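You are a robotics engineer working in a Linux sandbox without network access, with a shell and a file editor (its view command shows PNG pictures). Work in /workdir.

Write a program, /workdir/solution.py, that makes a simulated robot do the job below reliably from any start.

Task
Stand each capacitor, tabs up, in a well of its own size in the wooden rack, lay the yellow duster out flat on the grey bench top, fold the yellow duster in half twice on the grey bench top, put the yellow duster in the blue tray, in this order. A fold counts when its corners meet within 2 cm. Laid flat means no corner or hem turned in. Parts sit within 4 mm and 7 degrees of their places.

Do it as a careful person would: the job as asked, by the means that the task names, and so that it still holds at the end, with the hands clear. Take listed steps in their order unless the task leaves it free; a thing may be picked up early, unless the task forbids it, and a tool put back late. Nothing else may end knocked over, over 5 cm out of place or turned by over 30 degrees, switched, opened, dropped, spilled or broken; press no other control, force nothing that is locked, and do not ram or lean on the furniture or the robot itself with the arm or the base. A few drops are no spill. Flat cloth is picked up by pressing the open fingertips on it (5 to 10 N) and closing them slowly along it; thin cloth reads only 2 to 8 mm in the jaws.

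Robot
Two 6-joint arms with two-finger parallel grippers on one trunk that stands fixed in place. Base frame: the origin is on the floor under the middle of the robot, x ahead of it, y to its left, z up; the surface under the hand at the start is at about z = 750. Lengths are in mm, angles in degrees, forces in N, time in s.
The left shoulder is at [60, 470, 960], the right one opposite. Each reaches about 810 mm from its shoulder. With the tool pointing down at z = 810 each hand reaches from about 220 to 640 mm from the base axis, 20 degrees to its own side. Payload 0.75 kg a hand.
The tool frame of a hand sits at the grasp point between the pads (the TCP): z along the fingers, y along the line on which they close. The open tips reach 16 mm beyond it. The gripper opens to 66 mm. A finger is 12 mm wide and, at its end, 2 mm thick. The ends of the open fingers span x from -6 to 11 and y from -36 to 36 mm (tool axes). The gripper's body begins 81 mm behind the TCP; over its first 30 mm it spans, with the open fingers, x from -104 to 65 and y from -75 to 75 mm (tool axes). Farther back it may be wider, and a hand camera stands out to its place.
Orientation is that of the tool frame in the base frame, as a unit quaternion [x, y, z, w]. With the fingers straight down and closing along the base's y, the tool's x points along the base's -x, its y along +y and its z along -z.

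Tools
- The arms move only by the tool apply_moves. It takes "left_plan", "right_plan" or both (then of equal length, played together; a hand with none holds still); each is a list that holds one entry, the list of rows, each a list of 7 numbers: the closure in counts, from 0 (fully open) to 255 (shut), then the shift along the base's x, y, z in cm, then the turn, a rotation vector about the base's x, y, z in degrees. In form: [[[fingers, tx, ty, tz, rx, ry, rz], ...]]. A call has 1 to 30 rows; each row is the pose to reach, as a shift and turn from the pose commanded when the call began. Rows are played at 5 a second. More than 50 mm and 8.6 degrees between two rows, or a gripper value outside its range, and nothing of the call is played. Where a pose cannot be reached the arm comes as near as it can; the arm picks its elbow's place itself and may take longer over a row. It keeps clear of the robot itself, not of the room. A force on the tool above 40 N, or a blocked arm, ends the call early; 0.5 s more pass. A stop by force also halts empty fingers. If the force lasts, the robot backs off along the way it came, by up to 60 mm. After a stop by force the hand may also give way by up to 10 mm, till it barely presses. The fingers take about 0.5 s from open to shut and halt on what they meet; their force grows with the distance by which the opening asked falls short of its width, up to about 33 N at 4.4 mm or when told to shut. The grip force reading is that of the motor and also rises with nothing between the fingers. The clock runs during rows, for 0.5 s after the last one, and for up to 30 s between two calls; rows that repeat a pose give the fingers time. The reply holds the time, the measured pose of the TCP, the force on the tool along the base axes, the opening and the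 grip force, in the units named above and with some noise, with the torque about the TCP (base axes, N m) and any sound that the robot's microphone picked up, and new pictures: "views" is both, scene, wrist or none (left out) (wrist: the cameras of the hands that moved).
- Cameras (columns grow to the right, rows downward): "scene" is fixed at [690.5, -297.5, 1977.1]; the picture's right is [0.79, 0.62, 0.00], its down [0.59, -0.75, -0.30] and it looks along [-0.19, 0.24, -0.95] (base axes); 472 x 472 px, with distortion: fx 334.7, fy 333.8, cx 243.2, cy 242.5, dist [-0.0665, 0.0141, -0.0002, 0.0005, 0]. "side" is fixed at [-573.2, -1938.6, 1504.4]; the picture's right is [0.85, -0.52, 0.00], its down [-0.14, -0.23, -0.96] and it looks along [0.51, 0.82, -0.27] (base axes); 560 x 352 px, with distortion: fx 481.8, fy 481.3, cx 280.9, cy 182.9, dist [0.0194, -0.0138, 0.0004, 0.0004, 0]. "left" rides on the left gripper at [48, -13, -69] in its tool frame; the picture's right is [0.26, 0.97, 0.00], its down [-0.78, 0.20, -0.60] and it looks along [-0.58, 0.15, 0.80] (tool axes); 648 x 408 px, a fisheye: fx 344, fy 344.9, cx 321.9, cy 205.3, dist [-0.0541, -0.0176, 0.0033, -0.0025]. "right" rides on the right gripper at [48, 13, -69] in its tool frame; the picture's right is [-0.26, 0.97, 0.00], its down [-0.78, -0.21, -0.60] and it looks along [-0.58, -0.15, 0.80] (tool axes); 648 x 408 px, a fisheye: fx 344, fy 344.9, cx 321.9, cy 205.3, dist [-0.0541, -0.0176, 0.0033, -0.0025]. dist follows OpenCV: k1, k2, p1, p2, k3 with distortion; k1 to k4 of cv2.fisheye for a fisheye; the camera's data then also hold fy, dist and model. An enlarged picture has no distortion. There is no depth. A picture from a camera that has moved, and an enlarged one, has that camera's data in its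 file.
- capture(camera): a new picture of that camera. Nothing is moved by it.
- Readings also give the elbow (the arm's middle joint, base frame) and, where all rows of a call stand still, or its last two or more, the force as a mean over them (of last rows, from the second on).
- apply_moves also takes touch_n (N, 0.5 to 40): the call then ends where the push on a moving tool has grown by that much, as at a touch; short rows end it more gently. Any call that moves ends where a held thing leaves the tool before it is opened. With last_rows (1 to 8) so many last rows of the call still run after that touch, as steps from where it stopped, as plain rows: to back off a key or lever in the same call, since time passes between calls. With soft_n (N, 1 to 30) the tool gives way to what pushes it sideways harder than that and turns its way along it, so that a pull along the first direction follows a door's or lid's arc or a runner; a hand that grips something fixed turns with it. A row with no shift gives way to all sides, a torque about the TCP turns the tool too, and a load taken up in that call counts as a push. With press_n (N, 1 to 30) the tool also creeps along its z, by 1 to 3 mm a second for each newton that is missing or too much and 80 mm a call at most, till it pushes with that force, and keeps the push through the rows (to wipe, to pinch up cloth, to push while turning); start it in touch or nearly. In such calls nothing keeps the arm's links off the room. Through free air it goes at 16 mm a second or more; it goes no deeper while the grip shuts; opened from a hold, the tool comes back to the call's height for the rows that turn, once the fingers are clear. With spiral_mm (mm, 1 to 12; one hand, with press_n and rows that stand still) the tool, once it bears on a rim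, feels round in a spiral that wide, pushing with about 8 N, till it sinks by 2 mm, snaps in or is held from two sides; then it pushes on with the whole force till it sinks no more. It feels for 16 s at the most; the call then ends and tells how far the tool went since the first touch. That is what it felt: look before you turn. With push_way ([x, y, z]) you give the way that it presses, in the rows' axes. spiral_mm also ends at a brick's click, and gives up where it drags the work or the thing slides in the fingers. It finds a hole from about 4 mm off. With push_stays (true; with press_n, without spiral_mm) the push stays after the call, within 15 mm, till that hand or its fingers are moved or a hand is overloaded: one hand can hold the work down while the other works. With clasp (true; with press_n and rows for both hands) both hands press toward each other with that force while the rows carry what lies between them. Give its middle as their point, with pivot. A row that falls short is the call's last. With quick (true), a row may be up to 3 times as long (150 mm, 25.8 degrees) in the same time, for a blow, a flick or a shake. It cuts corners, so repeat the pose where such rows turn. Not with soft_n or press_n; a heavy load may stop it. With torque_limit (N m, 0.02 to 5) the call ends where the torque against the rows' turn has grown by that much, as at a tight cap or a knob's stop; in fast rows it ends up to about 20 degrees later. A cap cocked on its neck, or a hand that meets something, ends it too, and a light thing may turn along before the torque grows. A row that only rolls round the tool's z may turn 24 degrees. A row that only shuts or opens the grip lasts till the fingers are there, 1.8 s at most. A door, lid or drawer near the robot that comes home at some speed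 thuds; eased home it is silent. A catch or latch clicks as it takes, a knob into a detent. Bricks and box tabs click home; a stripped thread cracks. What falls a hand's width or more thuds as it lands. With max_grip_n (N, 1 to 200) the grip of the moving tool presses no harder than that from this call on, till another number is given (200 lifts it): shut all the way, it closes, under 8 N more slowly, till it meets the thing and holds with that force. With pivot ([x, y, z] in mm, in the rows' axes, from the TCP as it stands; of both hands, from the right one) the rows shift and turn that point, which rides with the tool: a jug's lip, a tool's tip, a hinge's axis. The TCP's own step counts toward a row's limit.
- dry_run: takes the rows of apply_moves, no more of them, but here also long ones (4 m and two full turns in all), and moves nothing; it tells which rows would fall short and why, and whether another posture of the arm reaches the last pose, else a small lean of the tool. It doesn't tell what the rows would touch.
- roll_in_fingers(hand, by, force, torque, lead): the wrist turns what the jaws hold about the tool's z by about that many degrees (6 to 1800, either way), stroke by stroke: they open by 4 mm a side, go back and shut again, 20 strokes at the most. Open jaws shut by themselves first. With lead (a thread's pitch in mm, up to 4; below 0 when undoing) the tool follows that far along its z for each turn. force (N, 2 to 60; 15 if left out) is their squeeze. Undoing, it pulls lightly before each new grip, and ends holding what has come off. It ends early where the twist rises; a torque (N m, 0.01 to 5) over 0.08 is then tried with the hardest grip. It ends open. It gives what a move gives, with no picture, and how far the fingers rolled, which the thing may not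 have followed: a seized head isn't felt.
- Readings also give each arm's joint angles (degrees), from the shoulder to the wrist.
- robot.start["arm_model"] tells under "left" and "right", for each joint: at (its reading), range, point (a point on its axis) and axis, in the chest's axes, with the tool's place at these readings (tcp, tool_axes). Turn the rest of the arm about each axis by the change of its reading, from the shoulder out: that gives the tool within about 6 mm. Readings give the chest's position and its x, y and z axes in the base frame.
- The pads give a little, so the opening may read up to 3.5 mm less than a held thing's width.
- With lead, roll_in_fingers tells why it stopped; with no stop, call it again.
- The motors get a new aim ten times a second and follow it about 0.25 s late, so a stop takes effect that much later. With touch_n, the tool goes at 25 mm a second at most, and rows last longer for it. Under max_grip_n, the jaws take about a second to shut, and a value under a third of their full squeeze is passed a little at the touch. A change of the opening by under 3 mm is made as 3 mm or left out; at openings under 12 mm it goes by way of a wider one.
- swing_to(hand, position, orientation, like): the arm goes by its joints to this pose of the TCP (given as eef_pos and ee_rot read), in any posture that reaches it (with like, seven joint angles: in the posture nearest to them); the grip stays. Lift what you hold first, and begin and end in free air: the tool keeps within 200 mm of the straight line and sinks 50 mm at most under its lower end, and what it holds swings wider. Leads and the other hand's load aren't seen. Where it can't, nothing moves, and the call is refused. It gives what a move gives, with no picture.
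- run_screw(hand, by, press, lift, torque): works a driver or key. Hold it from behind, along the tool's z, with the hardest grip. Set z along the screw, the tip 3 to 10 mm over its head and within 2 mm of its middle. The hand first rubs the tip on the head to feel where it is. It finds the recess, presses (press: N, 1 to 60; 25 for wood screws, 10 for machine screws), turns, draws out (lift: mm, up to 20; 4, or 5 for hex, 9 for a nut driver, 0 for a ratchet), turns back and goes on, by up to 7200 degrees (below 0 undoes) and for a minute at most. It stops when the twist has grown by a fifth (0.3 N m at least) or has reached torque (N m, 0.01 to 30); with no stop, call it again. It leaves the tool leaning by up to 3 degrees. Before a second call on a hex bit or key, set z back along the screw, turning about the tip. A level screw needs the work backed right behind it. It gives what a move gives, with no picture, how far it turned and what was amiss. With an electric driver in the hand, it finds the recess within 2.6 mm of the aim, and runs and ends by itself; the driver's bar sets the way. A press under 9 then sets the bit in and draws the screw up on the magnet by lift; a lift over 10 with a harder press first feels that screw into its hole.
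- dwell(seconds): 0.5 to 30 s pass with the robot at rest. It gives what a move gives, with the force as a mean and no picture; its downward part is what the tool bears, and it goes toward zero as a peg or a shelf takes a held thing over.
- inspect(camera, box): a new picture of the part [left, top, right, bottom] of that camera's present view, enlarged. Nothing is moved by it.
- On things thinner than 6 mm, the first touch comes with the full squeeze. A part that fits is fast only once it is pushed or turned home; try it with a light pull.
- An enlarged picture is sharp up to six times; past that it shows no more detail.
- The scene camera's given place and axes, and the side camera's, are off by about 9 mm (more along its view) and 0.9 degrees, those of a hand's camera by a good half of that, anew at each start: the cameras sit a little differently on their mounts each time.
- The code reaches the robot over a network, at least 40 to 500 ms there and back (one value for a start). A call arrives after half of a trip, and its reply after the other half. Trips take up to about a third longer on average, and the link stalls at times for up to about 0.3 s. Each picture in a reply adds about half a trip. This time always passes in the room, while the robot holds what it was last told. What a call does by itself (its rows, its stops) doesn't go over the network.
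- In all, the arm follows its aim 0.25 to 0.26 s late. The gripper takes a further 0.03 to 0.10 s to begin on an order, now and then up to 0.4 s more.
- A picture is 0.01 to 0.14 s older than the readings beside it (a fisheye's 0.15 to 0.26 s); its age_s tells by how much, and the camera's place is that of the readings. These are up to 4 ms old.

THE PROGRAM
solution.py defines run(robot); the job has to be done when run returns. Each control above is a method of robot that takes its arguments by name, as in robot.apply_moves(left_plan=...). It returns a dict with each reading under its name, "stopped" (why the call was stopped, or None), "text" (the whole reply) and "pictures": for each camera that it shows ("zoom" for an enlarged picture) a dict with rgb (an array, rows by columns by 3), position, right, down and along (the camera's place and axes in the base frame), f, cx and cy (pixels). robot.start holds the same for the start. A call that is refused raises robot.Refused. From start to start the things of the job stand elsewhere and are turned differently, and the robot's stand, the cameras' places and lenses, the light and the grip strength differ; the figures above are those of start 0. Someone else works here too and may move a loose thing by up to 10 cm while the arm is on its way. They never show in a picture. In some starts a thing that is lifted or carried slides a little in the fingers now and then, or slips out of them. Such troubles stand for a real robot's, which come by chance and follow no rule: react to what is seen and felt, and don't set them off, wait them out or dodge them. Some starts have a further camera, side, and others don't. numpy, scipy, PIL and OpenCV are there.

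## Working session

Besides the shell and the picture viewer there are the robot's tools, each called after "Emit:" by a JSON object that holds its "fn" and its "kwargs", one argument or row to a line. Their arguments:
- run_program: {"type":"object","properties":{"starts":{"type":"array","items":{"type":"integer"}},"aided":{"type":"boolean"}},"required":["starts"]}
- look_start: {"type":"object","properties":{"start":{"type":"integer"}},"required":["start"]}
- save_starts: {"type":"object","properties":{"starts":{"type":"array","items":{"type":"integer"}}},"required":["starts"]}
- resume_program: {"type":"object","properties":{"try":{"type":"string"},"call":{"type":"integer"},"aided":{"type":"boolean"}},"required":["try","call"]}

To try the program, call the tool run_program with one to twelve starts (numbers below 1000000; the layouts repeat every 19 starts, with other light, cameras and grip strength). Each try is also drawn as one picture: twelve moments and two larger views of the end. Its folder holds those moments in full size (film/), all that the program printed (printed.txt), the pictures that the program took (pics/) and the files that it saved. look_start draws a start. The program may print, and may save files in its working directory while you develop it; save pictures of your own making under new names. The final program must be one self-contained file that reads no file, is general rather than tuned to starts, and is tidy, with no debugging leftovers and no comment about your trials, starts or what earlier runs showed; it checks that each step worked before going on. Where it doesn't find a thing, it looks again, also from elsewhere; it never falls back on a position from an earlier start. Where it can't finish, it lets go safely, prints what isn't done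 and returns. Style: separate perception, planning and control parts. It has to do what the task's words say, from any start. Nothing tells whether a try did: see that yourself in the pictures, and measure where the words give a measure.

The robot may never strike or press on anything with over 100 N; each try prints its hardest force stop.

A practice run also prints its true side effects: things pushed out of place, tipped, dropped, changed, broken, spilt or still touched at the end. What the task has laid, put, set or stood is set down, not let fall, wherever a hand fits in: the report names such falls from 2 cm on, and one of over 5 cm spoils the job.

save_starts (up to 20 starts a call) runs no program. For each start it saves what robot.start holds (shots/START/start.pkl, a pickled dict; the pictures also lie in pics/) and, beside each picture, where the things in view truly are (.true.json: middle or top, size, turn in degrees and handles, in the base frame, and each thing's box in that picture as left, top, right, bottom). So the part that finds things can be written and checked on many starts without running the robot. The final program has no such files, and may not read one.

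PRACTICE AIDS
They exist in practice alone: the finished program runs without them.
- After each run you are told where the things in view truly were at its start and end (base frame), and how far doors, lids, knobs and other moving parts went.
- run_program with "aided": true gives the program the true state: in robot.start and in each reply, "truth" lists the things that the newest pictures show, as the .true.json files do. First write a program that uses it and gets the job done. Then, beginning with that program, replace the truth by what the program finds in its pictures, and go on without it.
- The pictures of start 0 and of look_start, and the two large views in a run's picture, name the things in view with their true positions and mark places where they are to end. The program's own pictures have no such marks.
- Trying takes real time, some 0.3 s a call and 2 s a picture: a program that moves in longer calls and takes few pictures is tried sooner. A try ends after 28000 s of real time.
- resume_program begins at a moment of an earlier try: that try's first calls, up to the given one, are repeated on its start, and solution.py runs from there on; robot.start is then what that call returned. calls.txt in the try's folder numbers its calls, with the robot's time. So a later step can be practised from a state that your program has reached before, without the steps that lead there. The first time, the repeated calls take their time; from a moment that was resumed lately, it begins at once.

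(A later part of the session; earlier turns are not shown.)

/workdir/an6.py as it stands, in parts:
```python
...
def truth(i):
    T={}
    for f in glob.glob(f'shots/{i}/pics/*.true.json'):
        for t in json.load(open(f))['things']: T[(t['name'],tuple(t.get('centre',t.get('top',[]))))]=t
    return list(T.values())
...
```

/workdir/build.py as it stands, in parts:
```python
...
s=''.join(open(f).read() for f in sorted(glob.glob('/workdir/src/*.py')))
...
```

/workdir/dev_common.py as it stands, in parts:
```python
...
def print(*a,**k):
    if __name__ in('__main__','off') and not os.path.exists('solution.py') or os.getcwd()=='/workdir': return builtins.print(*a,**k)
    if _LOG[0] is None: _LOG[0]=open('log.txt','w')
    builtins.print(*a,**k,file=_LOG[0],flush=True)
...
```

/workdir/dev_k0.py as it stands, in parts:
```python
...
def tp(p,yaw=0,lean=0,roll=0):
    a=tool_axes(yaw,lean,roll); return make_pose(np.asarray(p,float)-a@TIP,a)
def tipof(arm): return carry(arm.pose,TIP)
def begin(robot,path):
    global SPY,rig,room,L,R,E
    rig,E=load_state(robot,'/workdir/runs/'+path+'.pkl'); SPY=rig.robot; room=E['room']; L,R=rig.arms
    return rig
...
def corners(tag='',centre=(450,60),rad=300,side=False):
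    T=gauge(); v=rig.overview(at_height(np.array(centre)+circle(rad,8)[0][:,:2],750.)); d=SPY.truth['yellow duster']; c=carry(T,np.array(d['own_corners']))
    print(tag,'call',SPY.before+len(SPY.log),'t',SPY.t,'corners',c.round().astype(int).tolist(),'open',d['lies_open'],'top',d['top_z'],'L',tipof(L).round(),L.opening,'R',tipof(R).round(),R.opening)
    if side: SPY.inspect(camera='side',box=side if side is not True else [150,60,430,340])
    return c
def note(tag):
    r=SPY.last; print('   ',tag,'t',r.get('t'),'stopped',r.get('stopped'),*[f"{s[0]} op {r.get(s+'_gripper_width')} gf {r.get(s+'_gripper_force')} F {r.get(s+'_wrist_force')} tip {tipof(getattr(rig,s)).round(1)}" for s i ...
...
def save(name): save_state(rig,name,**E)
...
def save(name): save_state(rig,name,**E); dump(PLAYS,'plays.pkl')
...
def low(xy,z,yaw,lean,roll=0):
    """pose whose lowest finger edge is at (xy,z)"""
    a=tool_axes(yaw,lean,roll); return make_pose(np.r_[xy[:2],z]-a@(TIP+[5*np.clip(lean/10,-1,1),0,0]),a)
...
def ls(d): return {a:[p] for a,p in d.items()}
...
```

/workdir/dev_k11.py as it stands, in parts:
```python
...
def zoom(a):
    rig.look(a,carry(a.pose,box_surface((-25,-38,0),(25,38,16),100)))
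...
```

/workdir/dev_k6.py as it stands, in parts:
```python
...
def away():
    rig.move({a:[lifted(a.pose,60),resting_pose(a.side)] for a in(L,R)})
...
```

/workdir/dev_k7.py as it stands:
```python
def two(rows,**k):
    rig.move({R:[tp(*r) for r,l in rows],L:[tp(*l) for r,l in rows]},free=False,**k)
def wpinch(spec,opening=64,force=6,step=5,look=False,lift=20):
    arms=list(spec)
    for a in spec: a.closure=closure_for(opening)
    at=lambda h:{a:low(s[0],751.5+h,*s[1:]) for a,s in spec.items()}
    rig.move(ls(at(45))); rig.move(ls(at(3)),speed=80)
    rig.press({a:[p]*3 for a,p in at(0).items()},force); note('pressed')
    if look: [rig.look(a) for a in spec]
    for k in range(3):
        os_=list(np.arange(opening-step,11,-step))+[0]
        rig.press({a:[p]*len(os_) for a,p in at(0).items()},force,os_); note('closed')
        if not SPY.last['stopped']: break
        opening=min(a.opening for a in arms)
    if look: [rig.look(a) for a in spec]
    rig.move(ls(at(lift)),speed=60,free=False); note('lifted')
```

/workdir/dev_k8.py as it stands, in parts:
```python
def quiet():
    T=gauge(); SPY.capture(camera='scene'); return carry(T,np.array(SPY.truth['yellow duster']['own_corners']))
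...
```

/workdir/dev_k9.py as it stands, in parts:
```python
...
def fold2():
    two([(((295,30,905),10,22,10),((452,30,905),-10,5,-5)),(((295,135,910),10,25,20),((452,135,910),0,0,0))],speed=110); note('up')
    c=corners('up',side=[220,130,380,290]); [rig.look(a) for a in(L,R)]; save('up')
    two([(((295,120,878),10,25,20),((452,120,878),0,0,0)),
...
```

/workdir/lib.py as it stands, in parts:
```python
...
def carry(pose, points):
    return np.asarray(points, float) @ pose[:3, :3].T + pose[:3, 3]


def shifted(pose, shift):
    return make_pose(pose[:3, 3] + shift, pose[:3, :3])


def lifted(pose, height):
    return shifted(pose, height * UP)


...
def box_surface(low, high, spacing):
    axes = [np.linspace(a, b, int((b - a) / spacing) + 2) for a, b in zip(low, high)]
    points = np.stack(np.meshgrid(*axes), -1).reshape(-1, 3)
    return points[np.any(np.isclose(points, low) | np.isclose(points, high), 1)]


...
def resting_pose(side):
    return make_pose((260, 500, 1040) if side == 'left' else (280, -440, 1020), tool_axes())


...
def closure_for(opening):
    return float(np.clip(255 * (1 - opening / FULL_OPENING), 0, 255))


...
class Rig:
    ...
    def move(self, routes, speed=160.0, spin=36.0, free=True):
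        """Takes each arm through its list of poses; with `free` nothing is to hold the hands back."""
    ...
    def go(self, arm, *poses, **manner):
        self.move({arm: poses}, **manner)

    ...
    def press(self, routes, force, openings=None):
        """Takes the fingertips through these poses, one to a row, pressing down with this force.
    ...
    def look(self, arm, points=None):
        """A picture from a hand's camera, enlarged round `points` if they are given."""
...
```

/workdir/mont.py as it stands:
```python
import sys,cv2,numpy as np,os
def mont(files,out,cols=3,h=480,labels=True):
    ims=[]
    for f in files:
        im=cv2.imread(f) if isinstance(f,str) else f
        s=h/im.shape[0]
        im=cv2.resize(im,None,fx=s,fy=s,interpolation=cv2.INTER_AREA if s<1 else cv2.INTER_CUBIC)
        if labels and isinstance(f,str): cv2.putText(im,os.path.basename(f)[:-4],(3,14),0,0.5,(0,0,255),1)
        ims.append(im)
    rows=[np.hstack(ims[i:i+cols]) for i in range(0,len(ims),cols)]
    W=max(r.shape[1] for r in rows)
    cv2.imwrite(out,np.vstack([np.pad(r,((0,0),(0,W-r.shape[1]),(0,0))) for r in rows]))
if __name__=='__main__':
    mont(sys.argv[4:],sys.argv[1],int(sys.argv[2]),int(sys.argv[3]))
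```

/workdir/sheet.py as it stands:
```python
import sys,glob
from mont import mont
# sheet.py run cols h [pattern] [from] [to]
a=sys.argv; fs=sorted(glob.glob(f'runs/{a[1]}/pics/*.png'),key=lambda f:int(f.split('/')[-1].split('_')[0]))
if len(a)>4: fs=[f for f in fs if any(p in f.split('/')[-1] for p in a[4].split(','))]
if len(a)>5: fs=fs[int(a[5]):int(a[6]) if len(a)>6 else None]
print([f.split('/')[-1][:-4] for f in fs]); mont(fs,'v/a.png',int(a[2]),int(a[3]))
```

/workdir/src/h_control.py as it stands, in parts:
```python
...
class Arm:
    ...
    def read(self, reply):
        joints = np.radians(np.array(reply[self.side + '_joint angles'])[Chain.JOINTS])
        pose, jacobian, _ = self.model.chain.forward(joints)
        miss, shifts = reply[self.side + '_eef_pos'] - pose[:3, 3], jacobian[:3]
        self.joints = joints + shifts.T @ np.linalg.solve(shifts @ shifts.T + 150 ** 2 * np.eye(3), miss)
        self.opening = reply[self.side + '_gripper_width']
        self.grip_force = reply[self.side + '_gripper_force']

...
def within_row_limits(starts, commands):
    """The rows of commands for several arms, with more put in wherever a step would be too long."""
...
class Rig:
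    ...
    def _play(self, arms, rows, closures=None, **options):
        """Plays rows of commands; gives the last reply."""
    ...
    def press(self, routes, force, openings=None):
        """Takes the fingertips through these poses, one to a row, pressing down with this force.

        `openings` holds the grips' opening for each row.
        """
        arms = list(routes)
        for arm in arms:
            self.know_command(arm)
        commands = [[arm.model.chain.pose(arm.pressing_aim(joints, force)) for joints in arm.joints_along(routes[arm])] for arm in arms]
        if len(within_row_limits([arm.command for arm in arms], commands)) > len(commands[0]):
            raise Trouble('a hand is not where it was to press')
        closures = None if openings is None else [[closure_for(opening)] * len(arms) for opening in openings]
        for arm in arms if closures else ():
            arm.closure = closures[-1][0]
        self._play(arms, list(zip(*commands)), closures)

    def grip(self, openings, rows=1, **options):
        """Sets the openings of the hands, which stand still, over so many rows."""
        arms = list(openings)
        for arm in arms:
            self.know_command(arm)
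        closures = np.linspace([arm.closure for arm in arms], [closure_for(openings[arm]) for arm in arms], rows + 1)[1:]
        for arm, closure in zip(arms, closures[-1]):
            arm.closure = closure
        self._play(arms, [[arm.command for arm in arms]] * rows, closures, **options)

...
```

```bash
cd /workdir && cat runs/038_start13/log.txt runs/039_start13/log.txt | sed 's/ r op.*//' ; ls runs/038_start13/pics | head -30; python3 sheet.py 038_start13 3 400 zoom 1
```

```text
0 (60, 9, 'fast')
    pressed t 648.9 stopped None l op 60.5 gf 0.1 F [7.9, -6.3, 18.5] tip [ 458.4   21.3  753.8]
    closed to 0 t 654.9 stopped None l op 7.0 gf 8.0 F [-7.7, 13.1, 16.4] tip [ 457.8   20.7  753.7]
      moved [[16, 22], [19, -31], [20, -32], [16, 19]]
    eased t 656.7 stopped None l op 5.9 gf 4.4 F [-16.7, 21.6, 9.9] tip [ 458.1   20.7  753.8]
    eased t 658.5 stopped None l op 3.2 gf 33.1 F [3.0, -2.4, -6.6] tip [ 462.2   18.7  757. ]
    lifted 4 t 660.2 stopped None l op 3.2 gf 33.1 F [6.6, -8.7, -1.3] tip [ 458.4   19.7  758.1]
    lifted 10 t 662.0 stopped None l op 3.2 gf 33.3 F [-15.1, 19.4, 1.2] tip [ 460.5   19.   767. ]
    lifted 40 t 664.9 stopped None l op 3.2 gf 33.0 F [2.0, -2.5, 1.5] tip [ 460.    18.2  798. ]
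      moved [[25, 28], [33, -41], [35, -42], [26, 25]]
1 (60, 7, 'air')
    pressed t 648.7 stopped None l op 60.5 gf 0.1 F [-0.7, 4.0, 14.5] tip [ 459.5   21.1  753.8]
    closed to 50 t 650.3 stopped None l op 48.9 gf 2.2 F [-0.8, 2.3, 14.3] tip [ 459.    20.8  753.9]
      moved [[3, 6], [4, -7], [4, -7], [3, 5]]
    closed to 24 t 654.0 stopped None l op 22.4 gf 1.6 F [-11.4, 15.6, 11.3] tip [ 457.5   18.7  754.1]
      moved [[12, 18], [20, -34], [17, -20], [11, 13]]
    up t 656.3 stopped None l op 22.4 gf 0.1 F [5.9, -8.1, -1.4] tip [ 459.3   19.   756.6]
    shut t 657.6 stopped None l op 4.3 gf 19.1 F [6.3, -10.3, 1.5] tip [ 460.1   17.1  761.2]
    lifted 4 t 659.6 stopped None l op 3.5 gf 33.2 F [-11.1, 12.7, 0.4] tip [ 459.7   18.   761.1]
    lifted 10 t 661.4 stopped None l op 3.5 gf 32.7 F [5.1, -7.4, -2.8] tip [ 459.6   20.4  763.2]
    lifted 40 t 664.5 stopped None l op 3.5 gf 33.0 F [-15.5, 20.0, -0.8] tip [ 460.4   19.7  799.1]
      moved [[33, 48], [35, -54], [38, -44], [25, 27]]
447_zoom.json
447_zoom.png
449_scene.json
449_scene.png
453_zoom.json
453_zoom.png
455_zoom.json
455_zoom.png
456_scene.json
456_scene.png
459_zoom.json
459_zoom.png
461_zoom.json
461_zoom.png
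463_zoom.json
463_zoom.png
465_zoom.json
465_zoom.png
466_scene.json
466_scene.png
['453_zoom', '455_zoom', '459_zoom', '461_zoom', '463_zoom', '465_zoom']
```

View /workdir/v/a.png

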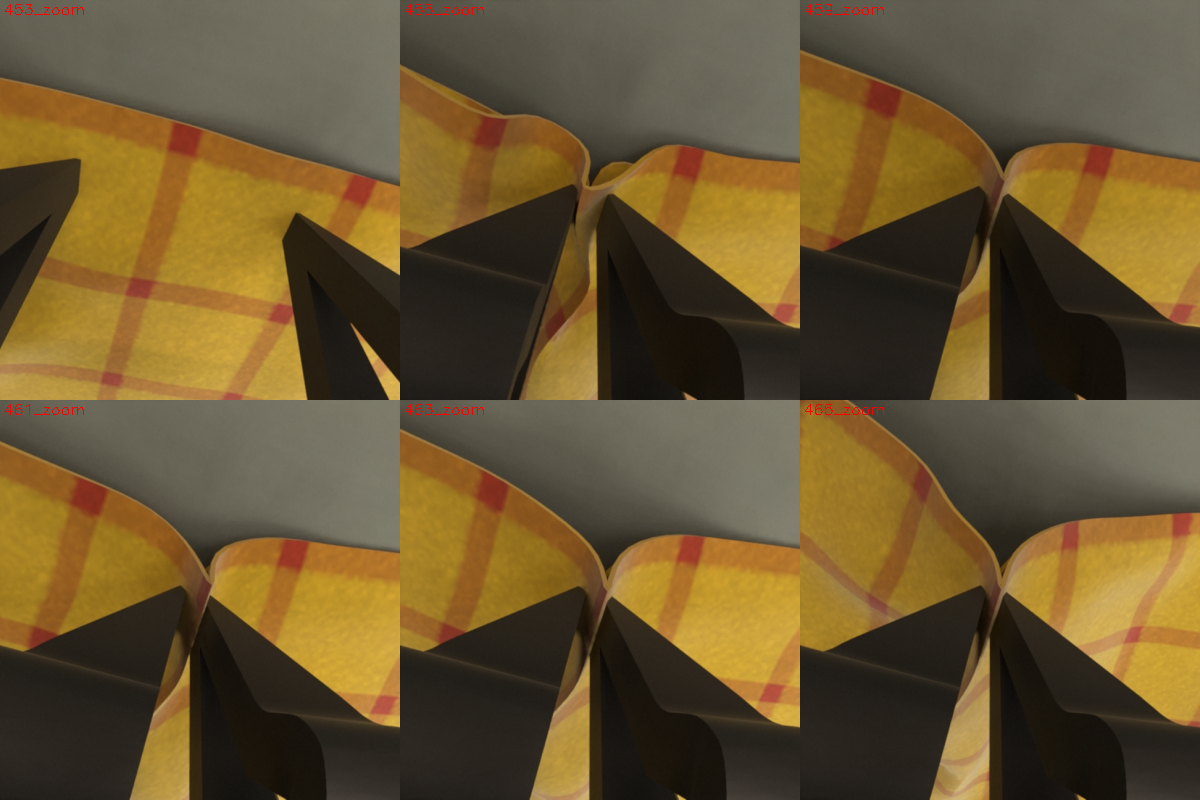

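```bash
cd /workdir && cat > dev_k12.py <<'E'
def gpinch(spec,opening=60,force=9,look=False,lift=12):
    arms=list(spec)
    for a in spec: a.closure=closure_for(opening)
    at=lambda h:{a:low(s[0],751.5+h,*s[1:]) for a,s in spec.items()}
    rig.move(ls(at(45))); rig.move(ls(at(3)),speed=80)
    rig.press({a:[p]*3 for a,p in at(0).items()},force); note('pressed')
    for k in range(3):
        rig.press({a:[p] for a,p in at(0).items()},force,[0]); note('closed')
        if not SPY.last['stopped']: break
    if look: [zoom(a) for a in spec]
    for f in (2,-1): rig.press({a:[p]*3 for a,p in at(0).items()},f); note('eased %s'%f)
    try: rig.move(ls(at(lift)),speed=20,free=False)
    except Trouble as e: print(e)
    note('lifted')
def run(robot):
    begin(robot,'033_start13/folded')
    y=21
    gpinch({L:((457,y),-4,3),R:((297,y),0,22)},look=True); corners('LR')
    if min(L.opening,R.opening)<1 or not 2.8<L.opening<6: return
    fold2()
E
python3 build.py dev_k0.py dev_k6.py dev_k7.py dev_k8.py dev_k9.py dev_k11.py dev_k12.py
```

```text
(no output)
```

Emit:
{"fn": "resume_program", "kwargs": {
  "try": "runs/033_start13",
  "call": 388,
  "aided": true
}}

```text
start 13: the program crashed; ended at 650 s after 7 calls; force stops 0; side effects: duster is still touched; picture: runs/040_start13/film.png
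truly, at the start (base frame, mm): wooden capacitor rack middle [621.0, 366.0, 764.0], turned -72.0 degrees; blue capacitor middle [427.0, 353.0, 782.0], turned -123.0 degrees; blue capacitor middle [353.0, 551.0, 782.0], turned -109.0 degrees; white capacitor middle [352.0, 221.0, 785.0], turned -55.0 degrees; white capacitor middle [349.0, 462.0, 785.0], turned -62.0 degrees; silver capacitor middle [417.0, 456.0, 789.0], turned -81.0 degrees; silver capacitor middle [478.0, 445.0, 789.0], turned -80.0 degrees; black capacitor middle [476.0, 505.0, 793.0], turned -93.0 degrees; black capacitor middle [310.0, 282.0, 793.0], turned -96.0 degrees; yellow duster middle [431.0, 66.0, 768.0], its own corners [[517.0, 90.0, 751.0], [569.0, 37.0, 763.0], [298.0, 75.0, 752.0], [399.0, 164.0, 751.0]], 26% lying open; grey bench top top [600.0, 115.0, 750.0], turned 90.0 degrees; duster tray top [450.0, -250.0, 754.0], turned -90.0 degrees; blue tray middle [450.0, -250.0, 765.0], turned -90.0 degrees
truly, at the end (base frame, mm): wooden capacitor rack middle [622.0, 366.0, 764.0], turned -72.0 degrees; blue capacitor middle [630.0, 461.0, 790.0], turned -113.0 degrees; blue capacitor middle [575.0, 443.0, 790.0], turned -139.0 degrees; white capacitor middle [592.0, 392.0, 793.0], turned -25.0 degrees; white capacitor middle [647.0, 409.0, 793.0], turned -52.0 degrees; silver capacitor middle [608.0, 337.0, 797.0], turned -89.0 degrees; silver capacitor middle [664.0, 354.0, 797.0], turned -111.0 degrees; black capacitor middle [682.0, 296.0, 801.0], turned -73.0 degrees; black capacitor middle [627.0, 278.0, 801.0], turned -117.0 degrees; yellow duster middle [382.0, 22.0, 754.0], its own corners [[476.0, -102.0, 751.0], [475.0, 124.0, 752.0], [477.0, 144.0, 753.0], [471.0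, -105.0, 751.0]], 44% lying open; grey bench top top [600.0, 115.0, 750.0], turned 90.0 degrees; duster tray top [450.0, -250.0, 754.0], turned -90.0 degrees; blue tray middle [450.0, -250.0, 765.0], turned -90.0 degrees
Traceback (most recent call last):
  File "solution.py", line 2130, in run
    gpinch({L:((457,y),-4,3),R:((297,y),0,22)},look=True); corners('LR')
    ~~~~~~^^^^^^^^^^^^^^^^^^^^^^^^^^^^^^^^^^^^^^^^^^^^^^^
  File "solution.py", line 2123, in gpinch
    for f in (2,-1): rig.press({a:[p]*3 for a,p in at(0).items()},f); note('eased %s'%f)
                     ~~~~~~~~~^^^^^^^^^^^^^^^^^^^^^^^^^^^^^^^^^^^^^^
  File "solution.py", line 1497, in press
    raise Trouble('a hand is not where it was to press')
<run_path>.Trouble: a hand is not where it was to press
```

```bash
cd /workdir && cat runs/040_start13/log.txt; python3 sheet.py 040_start13 4 300 right,left,zoom 1
```

```text
    pressed t 645.2 stopped None l op 60.5 gf 0.0 F [-0.8, 1.9, 20.1] tip [ 457.8   19.9  753.6] r op 60.2 gf 0.0 F [5.5, 12.6, 17.5] tip [ 298.3   20.3  753. ]
    closed t 648.1 stopped None l op 6.5 gf 25.1 F [-0.5, 3.0, 21.0] tip [ 457.4   19.   753.9] r op 3.2 gf 33.4 F [1.2, 2.7, 16.4] tip [ 297.4   19.   752.4]
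    eased 2 t 649.9 stopped None l op 3.0 gf 13.8 F [14.4, -18.1, 15.4] tip [ 458.6   19.3  754. ] r op 3.0 gf 33.0 F [0.8, 4.2, 8.1] tip [ 301.2   20.3  753. ]
['452_zoom', '453_zoom']
```

View /workdir/v/a.png

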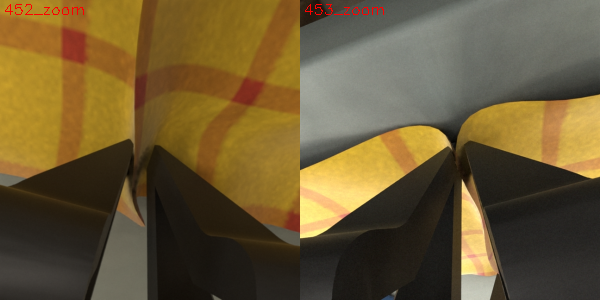

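```bash
cd /workdir && python3 - <<'E'
s=open('src/h_control.py').read()
a=s.index("        if len(within_row_limits([arm.command for arm in arms], commands)) > len(commands[0]):")
b=s.index("    def grip(self")
new="""        rows = within_row_limits([arm.command for arm in arms], commands)
        closures = [[arm.closure for arm in arms]] * len(rows)
        if openings is not None:
            closures[-len(openings):] = [[closure_for(opening)] * len(arms) for opening in openings]
        for arm, closure in zip(arms, closures[-1]):
            arm.closure = closure
        return self._play(arms, rows, closures)

"""
open('src/h_control.py','w').write(s[:a]+new+s[b:])
E
python3 build.py dev_k0.py dev_k6.py dev_k7.py dev_k8.py dev_k9.py dev_k11.py dev_k12.py
```

```text
(no output)
```

Emit:
{"fn": "resume_program", "kwargs": {
  "try": "runs/033_start13",
  "call": 388,
  "aided": true
}}

```text
start 13: the program ran to its end; ended at 670 s after 23 calls; force stops 0; side effects: none; picture: runs/041_start13/film.png
truly, at the start (base frame, mm): wooden capacitor rack middle [621.0, 366.0, 764.0], turned -72.0 degrees; blue capacitor middle [427.0, 353.0, 782.0], turned -123.0 degrees; blue capacitor middle [353.0, 551.0, 782.0], turned -109.0 degrees; white capacitor middle [352.0, 221.0, 785.0], turned -55.0 degrees; white capacitor middle [349.0, 462.0, 785.0], turned -62.0 degrees; silver capacitor middle [417.0, 456.0, 789.0], turned -81.0 degrees; silver capacitor middle [478.0, 445.0, 789.0], turned -80.0 degrees; black capacitor middle [476.0, 505.0, 793.0], turned -93.0 degrees; black capacitor middle [310.0, 282.0, 793.0], turned -96.0 degrees; yellow duster middle [431.0, 66.0, 768.0], its own corners [[517.0, 90.0, 751.0], [569.0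, 37.0, 763.0], [298.0, 75.0, 752.0], [399.0, 164.0, 751.0]], 26% lying open; grey bench top top [600.0, 115.0, 750.0], turned 90.0 degrees; duster tray top [450.0, -250.0, 754.0], turned -90.0 degrees; blue tray middle [450.0, -250.0, 765.0], turned -90.0 degrees
truly, at the end (base frame, mm): wooden capacitor rack middle [622.0, 366.0, 764.0], turned -72.0 degrees; blue capacitor middle [630.0, 461.0, 790.0], turned -113.0 degrees; blue capacitor middle [575.0, 443.0, 790.0], turned -139.0 degrees; white capacitor middle [592.0, 392.0, 793.0], turned -25.0 degrees; white capacitor middle [647.0, 409.0, 793.0], turned -52.0 degrees; silver capacitor middle [608.0, 337.0, 797.0], turned -89.0 degrees; silver capacitor middle [664.0, 354.0, 797.0], turned -111.0 degrees; black capacitor middle [682.0, 296.0, 801.0], turned -73.0 degrees; black capacitor middle [627.0, 278.0, 801.0], turned -117.0 degrees; yellow duster middle [383.0, 45.0, 755.0], its own corners [[480.0, 94.0, 753.0], [476.0, 99.0, 757.0], [476.0, 117.0, 758.0], [476.0, 110.0, 752.0]], 26% lying open; grey bench top top [600.0, 115.0, 750.0], turned 90.0 degrees; duster tray top [450.0, -250.0, 754.0], turned -90.0 degrees; blue tray middle [450.0, -250.0, 765.0], turned -90.0 degrees; wire brush middle [380.0, -750.0, 770.0], turned 160.0 degrees; steel motor plate middle [120.0, -750.0, 753.0], turned 90.0 degrees
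```

```bash
cd /workdir && cat runs/041_start13/log.txt; python3 sheet.py 041_start13 4 300 right,left,zoom 1
```

```text
    pressed t 645.1 stopped None l op 60.5 gf 0.2 F [-4.6, 6.4, 20.6] tip [ 457.6   19.6  753.7] r op 59.9 gf 0.0 F [2.7, 4.3, 16.2] tip [ 297.8   20.7  753. ]
    closed t 647.4 stopped None l op 7.0 gf 26.2 F [-1.9, 4.8, 21.5] tip [ 457.2   19.1  753.7] r op 8.4 gf 26.5 F [2.2, 5.8, 16.2] tip [ 297.8   20.2  752.9]
    eased 2 t 649.7 stopped None l op 6.5 gf 25.1 F [12.6, -17.0, 16.2] tip [ 457.3   18.6  753.8] r op 3.5 gf 32.7 F [-0.1, 2.8, 8.8] tip [ 300.2   20.4  753.5]
    eased -1 t 651.7 stopped None l op 3.8 gf 32.6 F [-8.3, 9.4, -2.4] tip [ 461.7   16.1  761.3] r op 3.2 gf 32.7 F [3.0, 8.7, -6.7] tip [ 303.4   20.5  755.3]
    lifted t 653.9 stopped None l op 3.5 gf 32.8 F [-14.2, 16.4, 0.5] tip [ 458.7   18.9  764.6] r op 3.2 gf 33.0 F [-3.9, -11.4, -2.2] tip [ 302.1   20.   764.9]
LR call 398 t 653.9 corners [[479, -107, 752], [481, 120, 752], [482, 140, 752], [476, -109, 751]] open 0.44 top 784.0 L [ 459.   19.  765.] 3.5 R [ 302.   20.  765.] 3.2
    up t 658.1 stopped None l op 3.5 gf 33.0 F [-3.4, 3.1, -2.7] tip [ 452.4  132.8  908. ] r op 3.2 gf 33.1 F [-0.6, -3.7, -4.0] tip [ 298.7  133.7  908.1]
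up call 400 t 658.1 corners [[477, 108, 785], [472, 139, 796], [471, 146, 777], [472, 125, 777]] open 0.08 top 927.0 L [ 452.  133.  908.] 3.5 R [ 299.  134.  908.] 3.2
STATE up call 403 t 658.1 real 94
    down t 662.7 stopped None l op 3.5 gf 32.9 F [5.4, -5.4, 3.1] tip [454.6 -10.7 767.7] r op 3.2 gf 33.2 F [1.0, 0.7, -2.3] tip [298.9  -7.3 766.1]
down call 405 t 662.7 corners [[483, 87, 753], [479, 91, 756], [479, 110, 757], [479, 103, 751]] open 0.24 top 785.0 L [455. -11. 768.] 3.5 R [299.  -7. 766.] 3.2
STATE down call 407 t 662.7 real 122
folded call 410 t 669.9 corners [[482, 90, 753], [478, 95, 757], [478, 113, 758], [478, 106, 752]] open 0.26 top 781.0 L [  260.   500.  1024.] 29.4 R [ 278. -442. 1002.] 30.2
STATE folded2 call 411 t 669.9 real 134
['452_zoom', '453_zoom', '457_zoom', '459_zoom', '460_zoom', '461_left', '462_right', '464_zoom', '465_left', '466_right', '469_zoom', '470_zoom']
```

View /workdir/v/a.png

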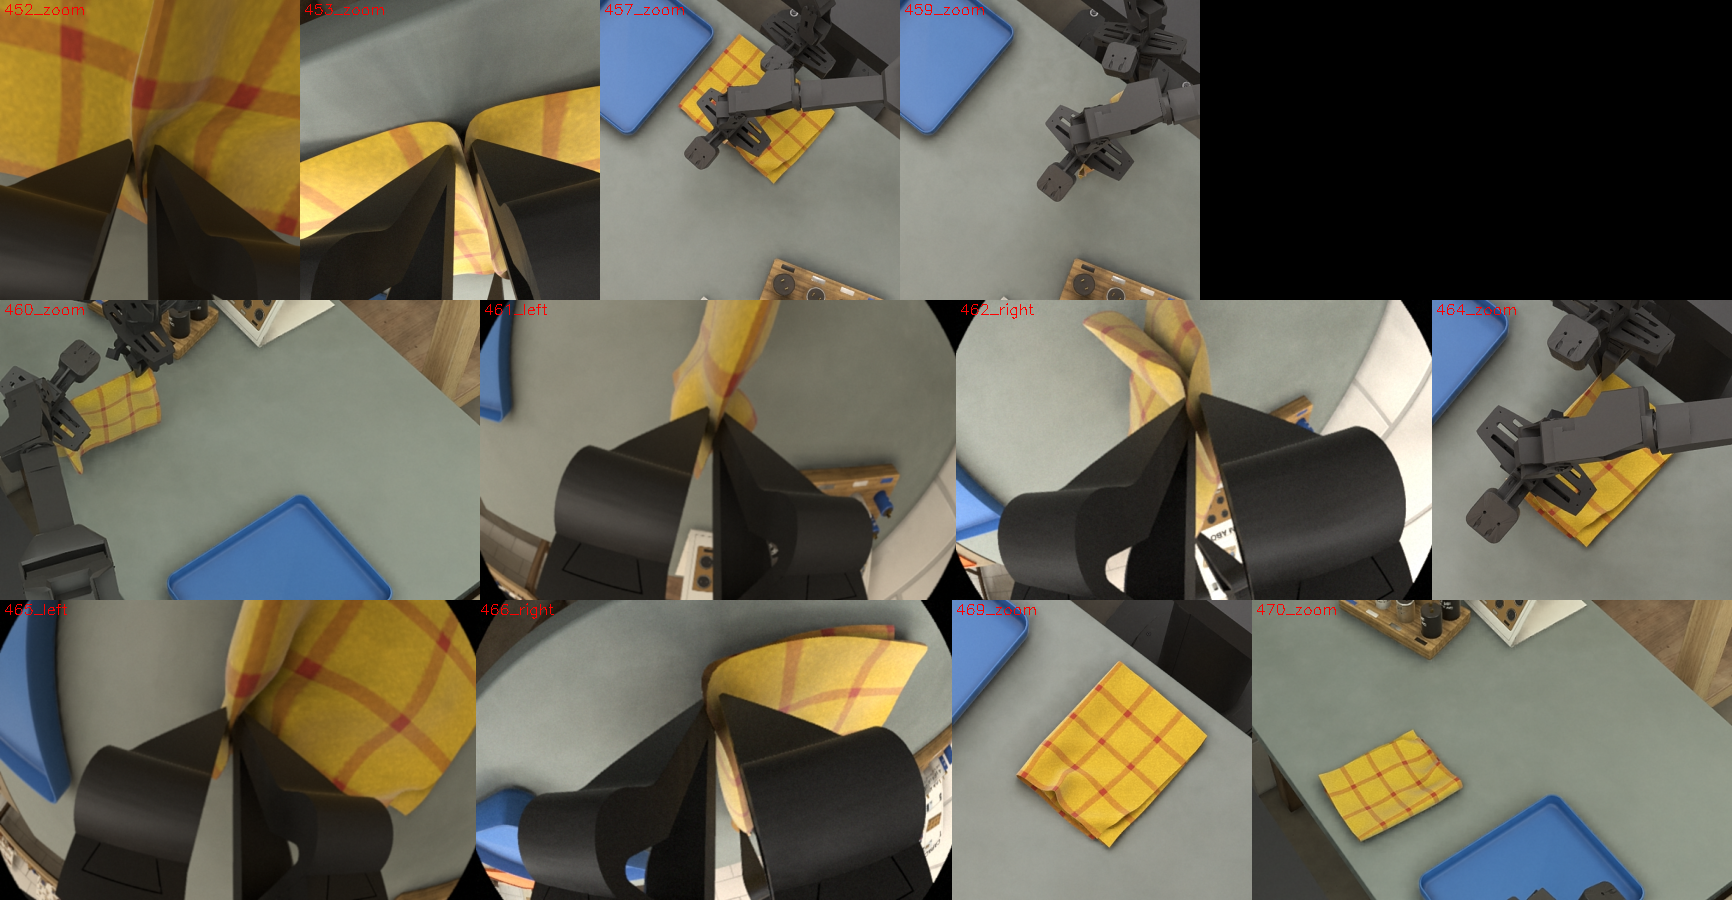

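```bash
cd /workdir && grep -n "def stretch" -A22 runs/033_start13/solution.py; cat runs/033_start13/log.txt | cut -c1-220; cp runs/033_start13/pics/$(ls runs/033_start13/pics | grep zoom.png | tail -2 | head -1) v/a.png
```

```text
2052:def stretch(pl,pr,amount,force=2,opening=40):
2053-    """pl,pr=(xy,yaw,lean)"""
2054-    d=unit(np.array(pl[0],float)-pr[0])*amount/2
2055-    at=lambda h,s=0:{L:low(np.array(pl[0])+s*d,751.5+h,*pl[1:]),R:low(np.array(pr[0])-s*d,751.5+h,*pr[1:])}
2056-    L.closure=R.closure=closure_for(opening); rig.move(ls(at(40))); rig.move(ls(at(3)),speed=80); rig.press({a:[p]*3 for a,p in at(0).items()},force); p0=[tipof(a) for a in(L,R)]
2057-    rig.press({a:[at(0,s)[a] for s in list(np.linspace(0,1,7)[1:])+[1,1]] for a in(L,R)},force); note('stretched'); print('   moved',[(tipof(a)-p).round(1) for a,p in zip((L,R),p0)]); [rig.look(a) for a in(L,R)]
2058-    rig.move({a:[lifted(a.pose,40)] for a in(L,R)},free=False)
2059-def run(robot):
2060-    begin(robot,'023_start13/flat')
2061-    c=corners('start')
2062-    stretch(((625,135),-25,28),((628,-92),30,28),45)
2063-    c=corners('stretched')
2064-    r0,l0=near_pair(c); r1,l1=far_pair(c)
2065-    mr,ml=(r0+r1)/2,(l0+l1)/2; e=unit(at_height(ml-mr,0)); n=np.cross(e,UP); yaw=np.degrees(bearing(e))
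2066-    a,b=mr+13*e+5*n,ml-13*e+5*n
2067-    wpinch({R:(a,yaw,12),L:(b,yaw-180,12)},opening=50)
2068-    w=np.linalg.norm(tipof(L)-tipof(R)); print('w',w)
2069-    both([(490,945,90,25,3)],w,y0=25,speed=110); note('up'); corners('up',side=True)
2070-    both([(470,918,90,25,3),(430,885,90,25,3),(335,800,90,20,3),(303,768,90,15,2),(295,762,90,15,2)],w,y0=25,speed=110); note('down')
2071-    rig.grip({L:30,R:30},rows=1); away()
2072-    c=corners('folded',centre=(380,30),rad=190); save('folded')
start call 368 t 594.3 corners [[656, -109, 751], [645, 153, 751], [268, 170, 751], [268, -124, 759]] open 0.96 top 769.0 L [  259.   501.  1024.] 41.6 R [ 278. -441. 1000.] 42.4
    stretched t 605.1 stopped None l op 39.4 gf 1.9 F [11.9, -10.4, 6.0] tip [ 625.6  145.   755. ] r op 39.2 gf 0.1 F [20.3, 17.0, 6.8] tip [ 629.  -100.4  753.7]
   moved [array([-2.1, 12.4, -0.5]), array([ -1. , -10.4,  -0.3])]
stretched call 376 t 607.5 corners [[656, -124, 751], [648, 165, 751], [268, 170, 751], [268, -124, 759]] open 0.98 top 763.0 L [ 627.  145.  797.] 38.9 R [629. -99. 796.] 39.4
    pressed t 614.3 stopped None l op 50.0 gf 0.1 F [-10.5, 8.3, 13.8] tip [ 462.1  152.5  753.6] r op 50.2 gf 0.1 F [2.1, 3.1, 10.4] tip [ 467.  -105.9  752.2]
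    closed t 622.4 stopped None l op 5.4 gf 4.6 F [-0.5, 0.8, 13.7] tip [ 462.7  152.5  753.4] r op 6.8 gf 5.2 F [7.7, 5.9, 12.8] tip [ 466.1 -107.5  752. ]
    lifted t 624.1 stopped None l op 2.4 gf 32.7 F [11.7, -7.5, -2.8] tip [ 463.3  150.3  772. ] r op 2.4 gf 33.2 F [9.1, 6.9, -2.1] tip [ 465.8 -106.2  770. ]
w 256.5070757907501
    up t 627.1 stopped None l op 2.4 gf 32.8 F [-8.8, 2.1, -5.0] tip [ 486.7  154.6  944.5] r op 2.4 gf 33.0 F [-1.4, 1.5, -3.2] tip [ 486.7 -105.5  943.3]
up call 383 t 627.1 corners [[494, -121, 765], [481, 163, 773], [479, 166, 762], [478, -121, 764]] open 0.06 top 961.0 L [ 487.  155.  944.] 2.4 R [ 487. -106.  943.] 2.4
    down t 631.4 stopped None l op 2.4 gf 32.6 F [0.6, 0.0, -0.8] tip [ 295.   154.9  761.6] r op 2.4 gf 33.1 F [3.1, 2.5, -0.7] tip [ 295.8 -102.3  764.4]
folded call 388 t 636.8 corners [[475, -122, 751], [470, 163, 753], [471, 173, 751], [469, -124, 751]] open 0.51 top 767.0 L [  257.   500.  1022.] 30.5 R [ 275. -438. 1001.] 30.2
STATE folded call 388 t 636.8 real 77
```

View /workdir/v/a.png

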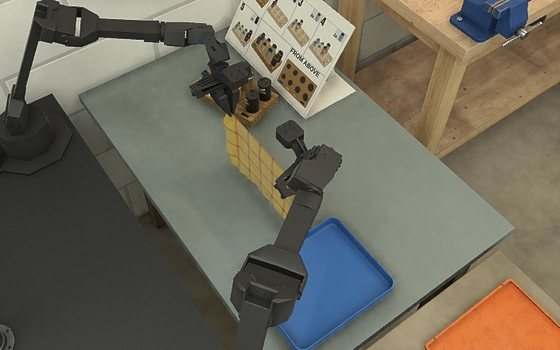

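```bash
cd /workdir && python3 - <<'E'
import cv2,glob,numpy as np
a=sorted(glob.glob('runs/033_start13/pics/*zoom.png'))[-1]; b='runs/041_start13/pics/469_zoom.png'
A,B=cv2.imread(a),cv2.imread(b); print(A.shape,B.shape)
cv2.imwrite('v/a.png',cv2.resize(np.hstack([A,B]),None,fx=1.3,fy=1.3,interpolation=cv2.INTER_CUBIC))
E
```

```text
(472, 472, 3) (472, 472, 3)
```

View /workdir/v/a.png

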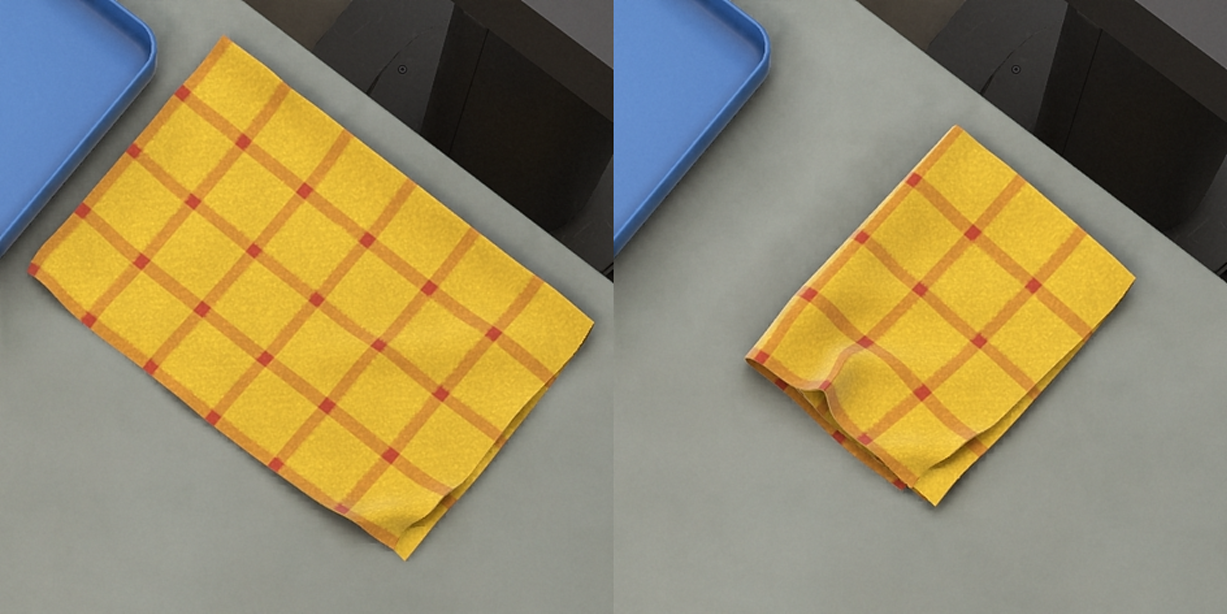

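```bash
cd /workdir && cat > dev_k13.py <<'E'
def run(robot):
    begin(robot,'041_start13/up')
    def row(y,z,l=0,rr=15,rl=0): return (((295,y,z),10,24,rr),((452,y,z),0,l,rl))
    two([row(160,905)],speed=100); print(quiet().round())
    two([row(145,884),row(100,870),row(65,846),row(20,797,2,10,-8),row(-5,772,3,5,-12),row(-12,763,3,0,-15)],speed=100); note('down')
    c=corners('down',centre=(380,30),rad=190)
    rig.grip({L:14,R:14},rows=1); rig.move({a:[shifted(a.pose,(0,-12,25))] for a in (L,R)},speed=60); away()
    c=corners('folded',centre=(380,30),rad=190); save('folded2')
    y=c[:,1].mean()-146+16; x=c[:,0].mean()-97
    gpinch({R:((x,y),90,10)},look=True); corners('pinched',centre=(380,30),rad=190)
    rig.go(R,tp((x,y-20,815),90,15),tp((450,-140,830),90,15),free=False,speed=100); corners('mid',centre=(420,-120),rad=250)
    rig.go(R,tp((450,-290,815),90,15),tp((450,-330,765),90,15),free=False,speed=100); corners('in',centre=(450,-250),rad=200)
    rig.grip({R:30}); rig.go(R,lifted(R.pose,80),resting_pose('right')); corners('end',centre=(450,-250),rad=200)
E
python3 build.py dev_k0.py dev_k6.py dev_k7.py dev_k8.py dev_k9.py dev_k11.py dev_k12.py dev_k13.py
```

```text
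(no output)
```

Emit:
{"fn": "resume_program", "kwargs": {
  "try": "runs/041_start13",
  "call": 403,
  "aided": true
}}

```text
start 13: the program ran to its end; ended at 706 s after 24 calls; force stops 0; side effects: none; picture: runs/042_start13/film.png
truly, at the start (base frame, mm): wooden capacitor rack middle [621.0, 366.0, 764.0], turned -72.0 degrees; blue capacitor middle [427.0, 353.0, 782.0], turned -123.0 degrees; blue capacitor middle [353.0, 551.0, 782.0], turned -109.0 degrees; white capacitor middle [352.0, 221.0, 785.0], turned -55.0 degrees; white capacitor middle [349.0, 462.0, 785.0], turned -62.0 degrees; silver capacitor middle [417.0, 456.0, 789.0], turned -81.0 degrees; silver capacitor middle [478.0, 445.0, 789.0], turned -80.0 degrees; black capacitor middle [476.0, 505.0, 793.0], turned -93.0 degrees; black capacitor middle [310.0, 282.0, 793.0], turned -96.0 degrees; yellow duster middle [431.0, 66.0, 768.0], its own corners [[517.0, 90.0, 751.0], [569.0, 37.0, 763.0], [298.0, 75.0, 752.0], [399.0, 164.0, 751.0]], 26% lying open; grey bench top top [600.0, 115.0, 750.0], turned 90.0 degrees; duster tray top [450.0, -250.0, 754.0], turned -90.0 degrees; blue tray middle [450.0, -250.0, 765.0], turned -90.0 degrees
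truly, at the end (base frame, mm): wooden capacitor rack middle [622.0, 366.0, 764.0], turned -72.0 degrees; blue capacitor middle [630.0, 461.0, 790.0], turned -113.0 degrees; blue capacitor middle [575.0, 443.0, 790.0], turned -139.0 degrees; white capacitor middle [592.0, 392.0, 793.0], turned -25.0 degrees; white capacitor middle [647.0, 409.0, 793.0], turned -52.0 degrees; silver capacitor middle [608.0, 337.0, 797.0], turned -89.0 degrees; silver capacitor middle [664.0, 354.0, 797.0], turned -111.0 degrees; black capacitor middle [682.0, 296.0, 801.0], turned -73.0 degrees; black capacitor middle [627.0, 278.0, 801.0], turned -117.0 degrees; yellow duster middle [451.0, -257.0, 765.0], its own corners [[498.0, -191.0, 756.0], [523.0, -225.0, 757.0], [493.0, -170.0, 762.0], [491.0, -171.0, 759.0]], 20% lying open; grey bench top top [600.0, 115.0, 750.0], turned 90.0 degrees; duster tray top [450.0, -250.0, 754.0], turned -90.0 degrees; blue tray middle [450.0, -250.0, 765.0], turned -90.0 degrees; wire brush middle [380.0, -750.0, 770.0], turned 160.0 degrees; steel motor plate middle [120.0, -750.0, 753.0], turned 90.0 degrees
```

```bash
cd /workdir && cat runs/042_start13/log.txt; python3 sheet.py 042_start13 4 360 right,left,zoom 1
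```

```text
[[ 477.  139.  781.]
 [ 471.  167.  792.]
 [ 471.  173.  773.]
 [ 472.  152.  773.]]
    down t 664.8 stopped None l op 3.5 gf 33.5 F [7.3, -7.9, 2.7] tip [452.9 -14.7 762.8] r op 3.5 gf 33.3 F [-0.7, -5.9, 1.1] tip [295.8 -11.5 765.6]
down call 407 t 664.8 corners [[486, 80, 755], [476, 81, 757], [477, 109, 757], [478, 104, 754]] open 0.24 top 784.0 L [453. -15. 763.] 3.5 R [296. -11. 766.] 3.5
folded call 411 t 678.5 corners [[486, 81, 754], [476, 83, 756], [477, 110, 756], [477, 105, 753]] open 0.27 top 782.0 L [  259.   499.  1023.] 14.3 R [ 277. -440. 1004.] 14.3
STATE folded2 call 411 t 678.5 real 58
    pressed t 686.3 stopped None l op 14.3 gf 0.0 F [1.9, -0.1, -2.3] tip [  258.9   498.9  1023.8] r op 59.4 gf 0.0 F [4.8, 7.1, 16.9] tip [382.  -31.7 751.7]
    closed t 688.4 stopped None l op 14.3 gf 0.0 F [1.5, -1.0, -1.4] tip [  258.8   499.2  1023.9] r op 8.4 gf 25.1 F [1.6, 4.4, 17.1] tip [384.7 -34.1 752.2]
    eased 2 t 689.9 stopped None l op 14.3 gf 0.1 F [1.0, -0.4, -1.1] tip [  258.8   499.2  1023.9] r op 8.1 gf 23.6 F [0.5, 0.7, 11.9] tip [384.9 -33.7 752.3]
    eased -1 t 691.2 stopped None l op 14.3 gf 0.0 F [2.3, -0.1, -1.1] tip [  258.9   499.2  1024. ] r op 4.1 gf 10.6 F [-2.1, -2.5, -7.0] tip [386.1 -30.5 755.7]
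    lifted t 693.0 stopped None l op 14.3 gf 0.0 F [1.7, -0.4, -0.5] tip [  258.8   499.2  1024. ] r op 4.1 gf 10.7 F [-8.8, -9.7, -0.5] tip [381.3 -31.4 764.9]
pinched call 420 t 693.0 corners [[490, 56, 755], [476, 54, 757], [486, 86, 757], [486, 81, 753]] open 0.23 top 803.0 L [  259.   499.  1024.] 14.3 R [381. -31. 765.] 4.1
mid call 422 t 696.4 corners [[517, -65, 751], [510, -77, 753], [512, -35, 756], [512, -41, 752]] open 0.15 top 857.0 L [  259.   499.  1024.] 14.3 R [ 451. -141.  831.] 4.1
in call 424 t 700.1 corners [[500, -195, 756], [525, -229, 757], [495, -174, 762], [493, -175, 759]] open 0.19 top 799.0 L [  259.   499.  1024.] 14.3 R [ 450. -332.  764.] 4.1
end call 427 t 705.8 corners [[500, -195, 756], [525, -229, 757], [495, -174, 762], [493, -175, 759]] open 0.2 top 796.0 L [  259.   499.  1024.] 14.3 R [ 280. -441. 1004.] 30.0
['467_zoom', '471_zoom', '476_zoom', '480_zoom', '483_zoom', '485_zoom', '488_zoom']
```

View /workdir/v/a.png

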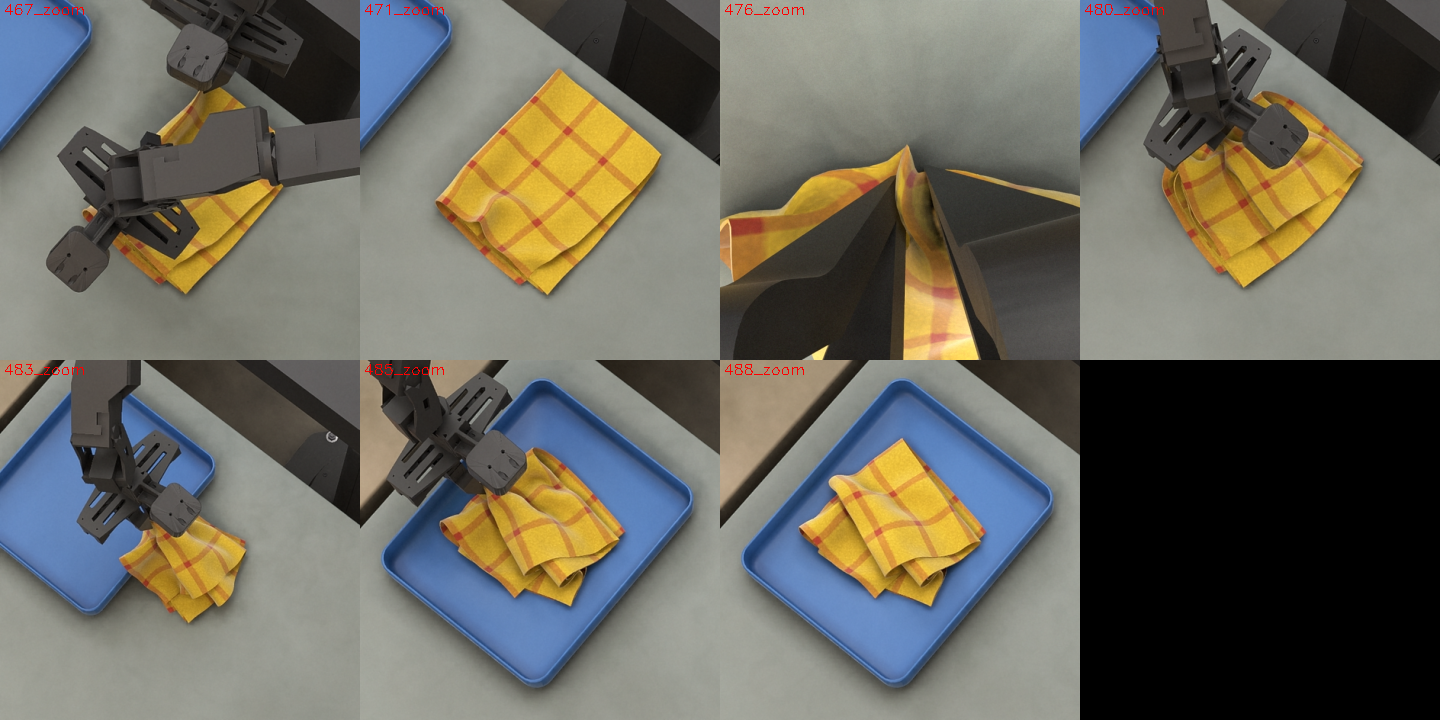

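```bash
cd /workdir && cat > dev_k13.py <<'E'
def run(robot):
    begin(robot,'041_start13/up')
    def row(y,z,l=0,rr=15,rl=0): return (((295,y,z),10,24,rr),((452,y,z),0,l,rl))
    for r in [(135,900),(130,880),(120,865),(100,845),(75,820),(50,795),(25,775),(5,765)]:
        two([row(*r)],speed=60); c=quiet(); print(r,(c-tipof(L)*[1,1,0]).round().astype(int).tolist(),SPY.truth['yellow duster']['top_z'],L.opening); rig.look(L,carry(L.pose,box_surface((-20,-70,0),(20,70,60),200)))
    rig.grip({L:14,R:14},rows=1);  c=quiet(); print(r,(c-tipof(L)*[1,1,0]).round().astype(int).tolist(),SPY.truth['yellow duster']['top_z'],L.opening); rig.look(L)
    rig.move({a:[shifted(a.pose,(0,-12,35))] for a in (L,R)},speed=60);  rig.look(L);away()
    c=corners('folded',centre=(380,30),rad=190)
E
python3 build.py dev_k0.py dev_k6.py dev_k7.py dev_k8.py dev_k9.py dev_k11.py dev_k12.py dev_k13.py
```

```text
(no output)
```

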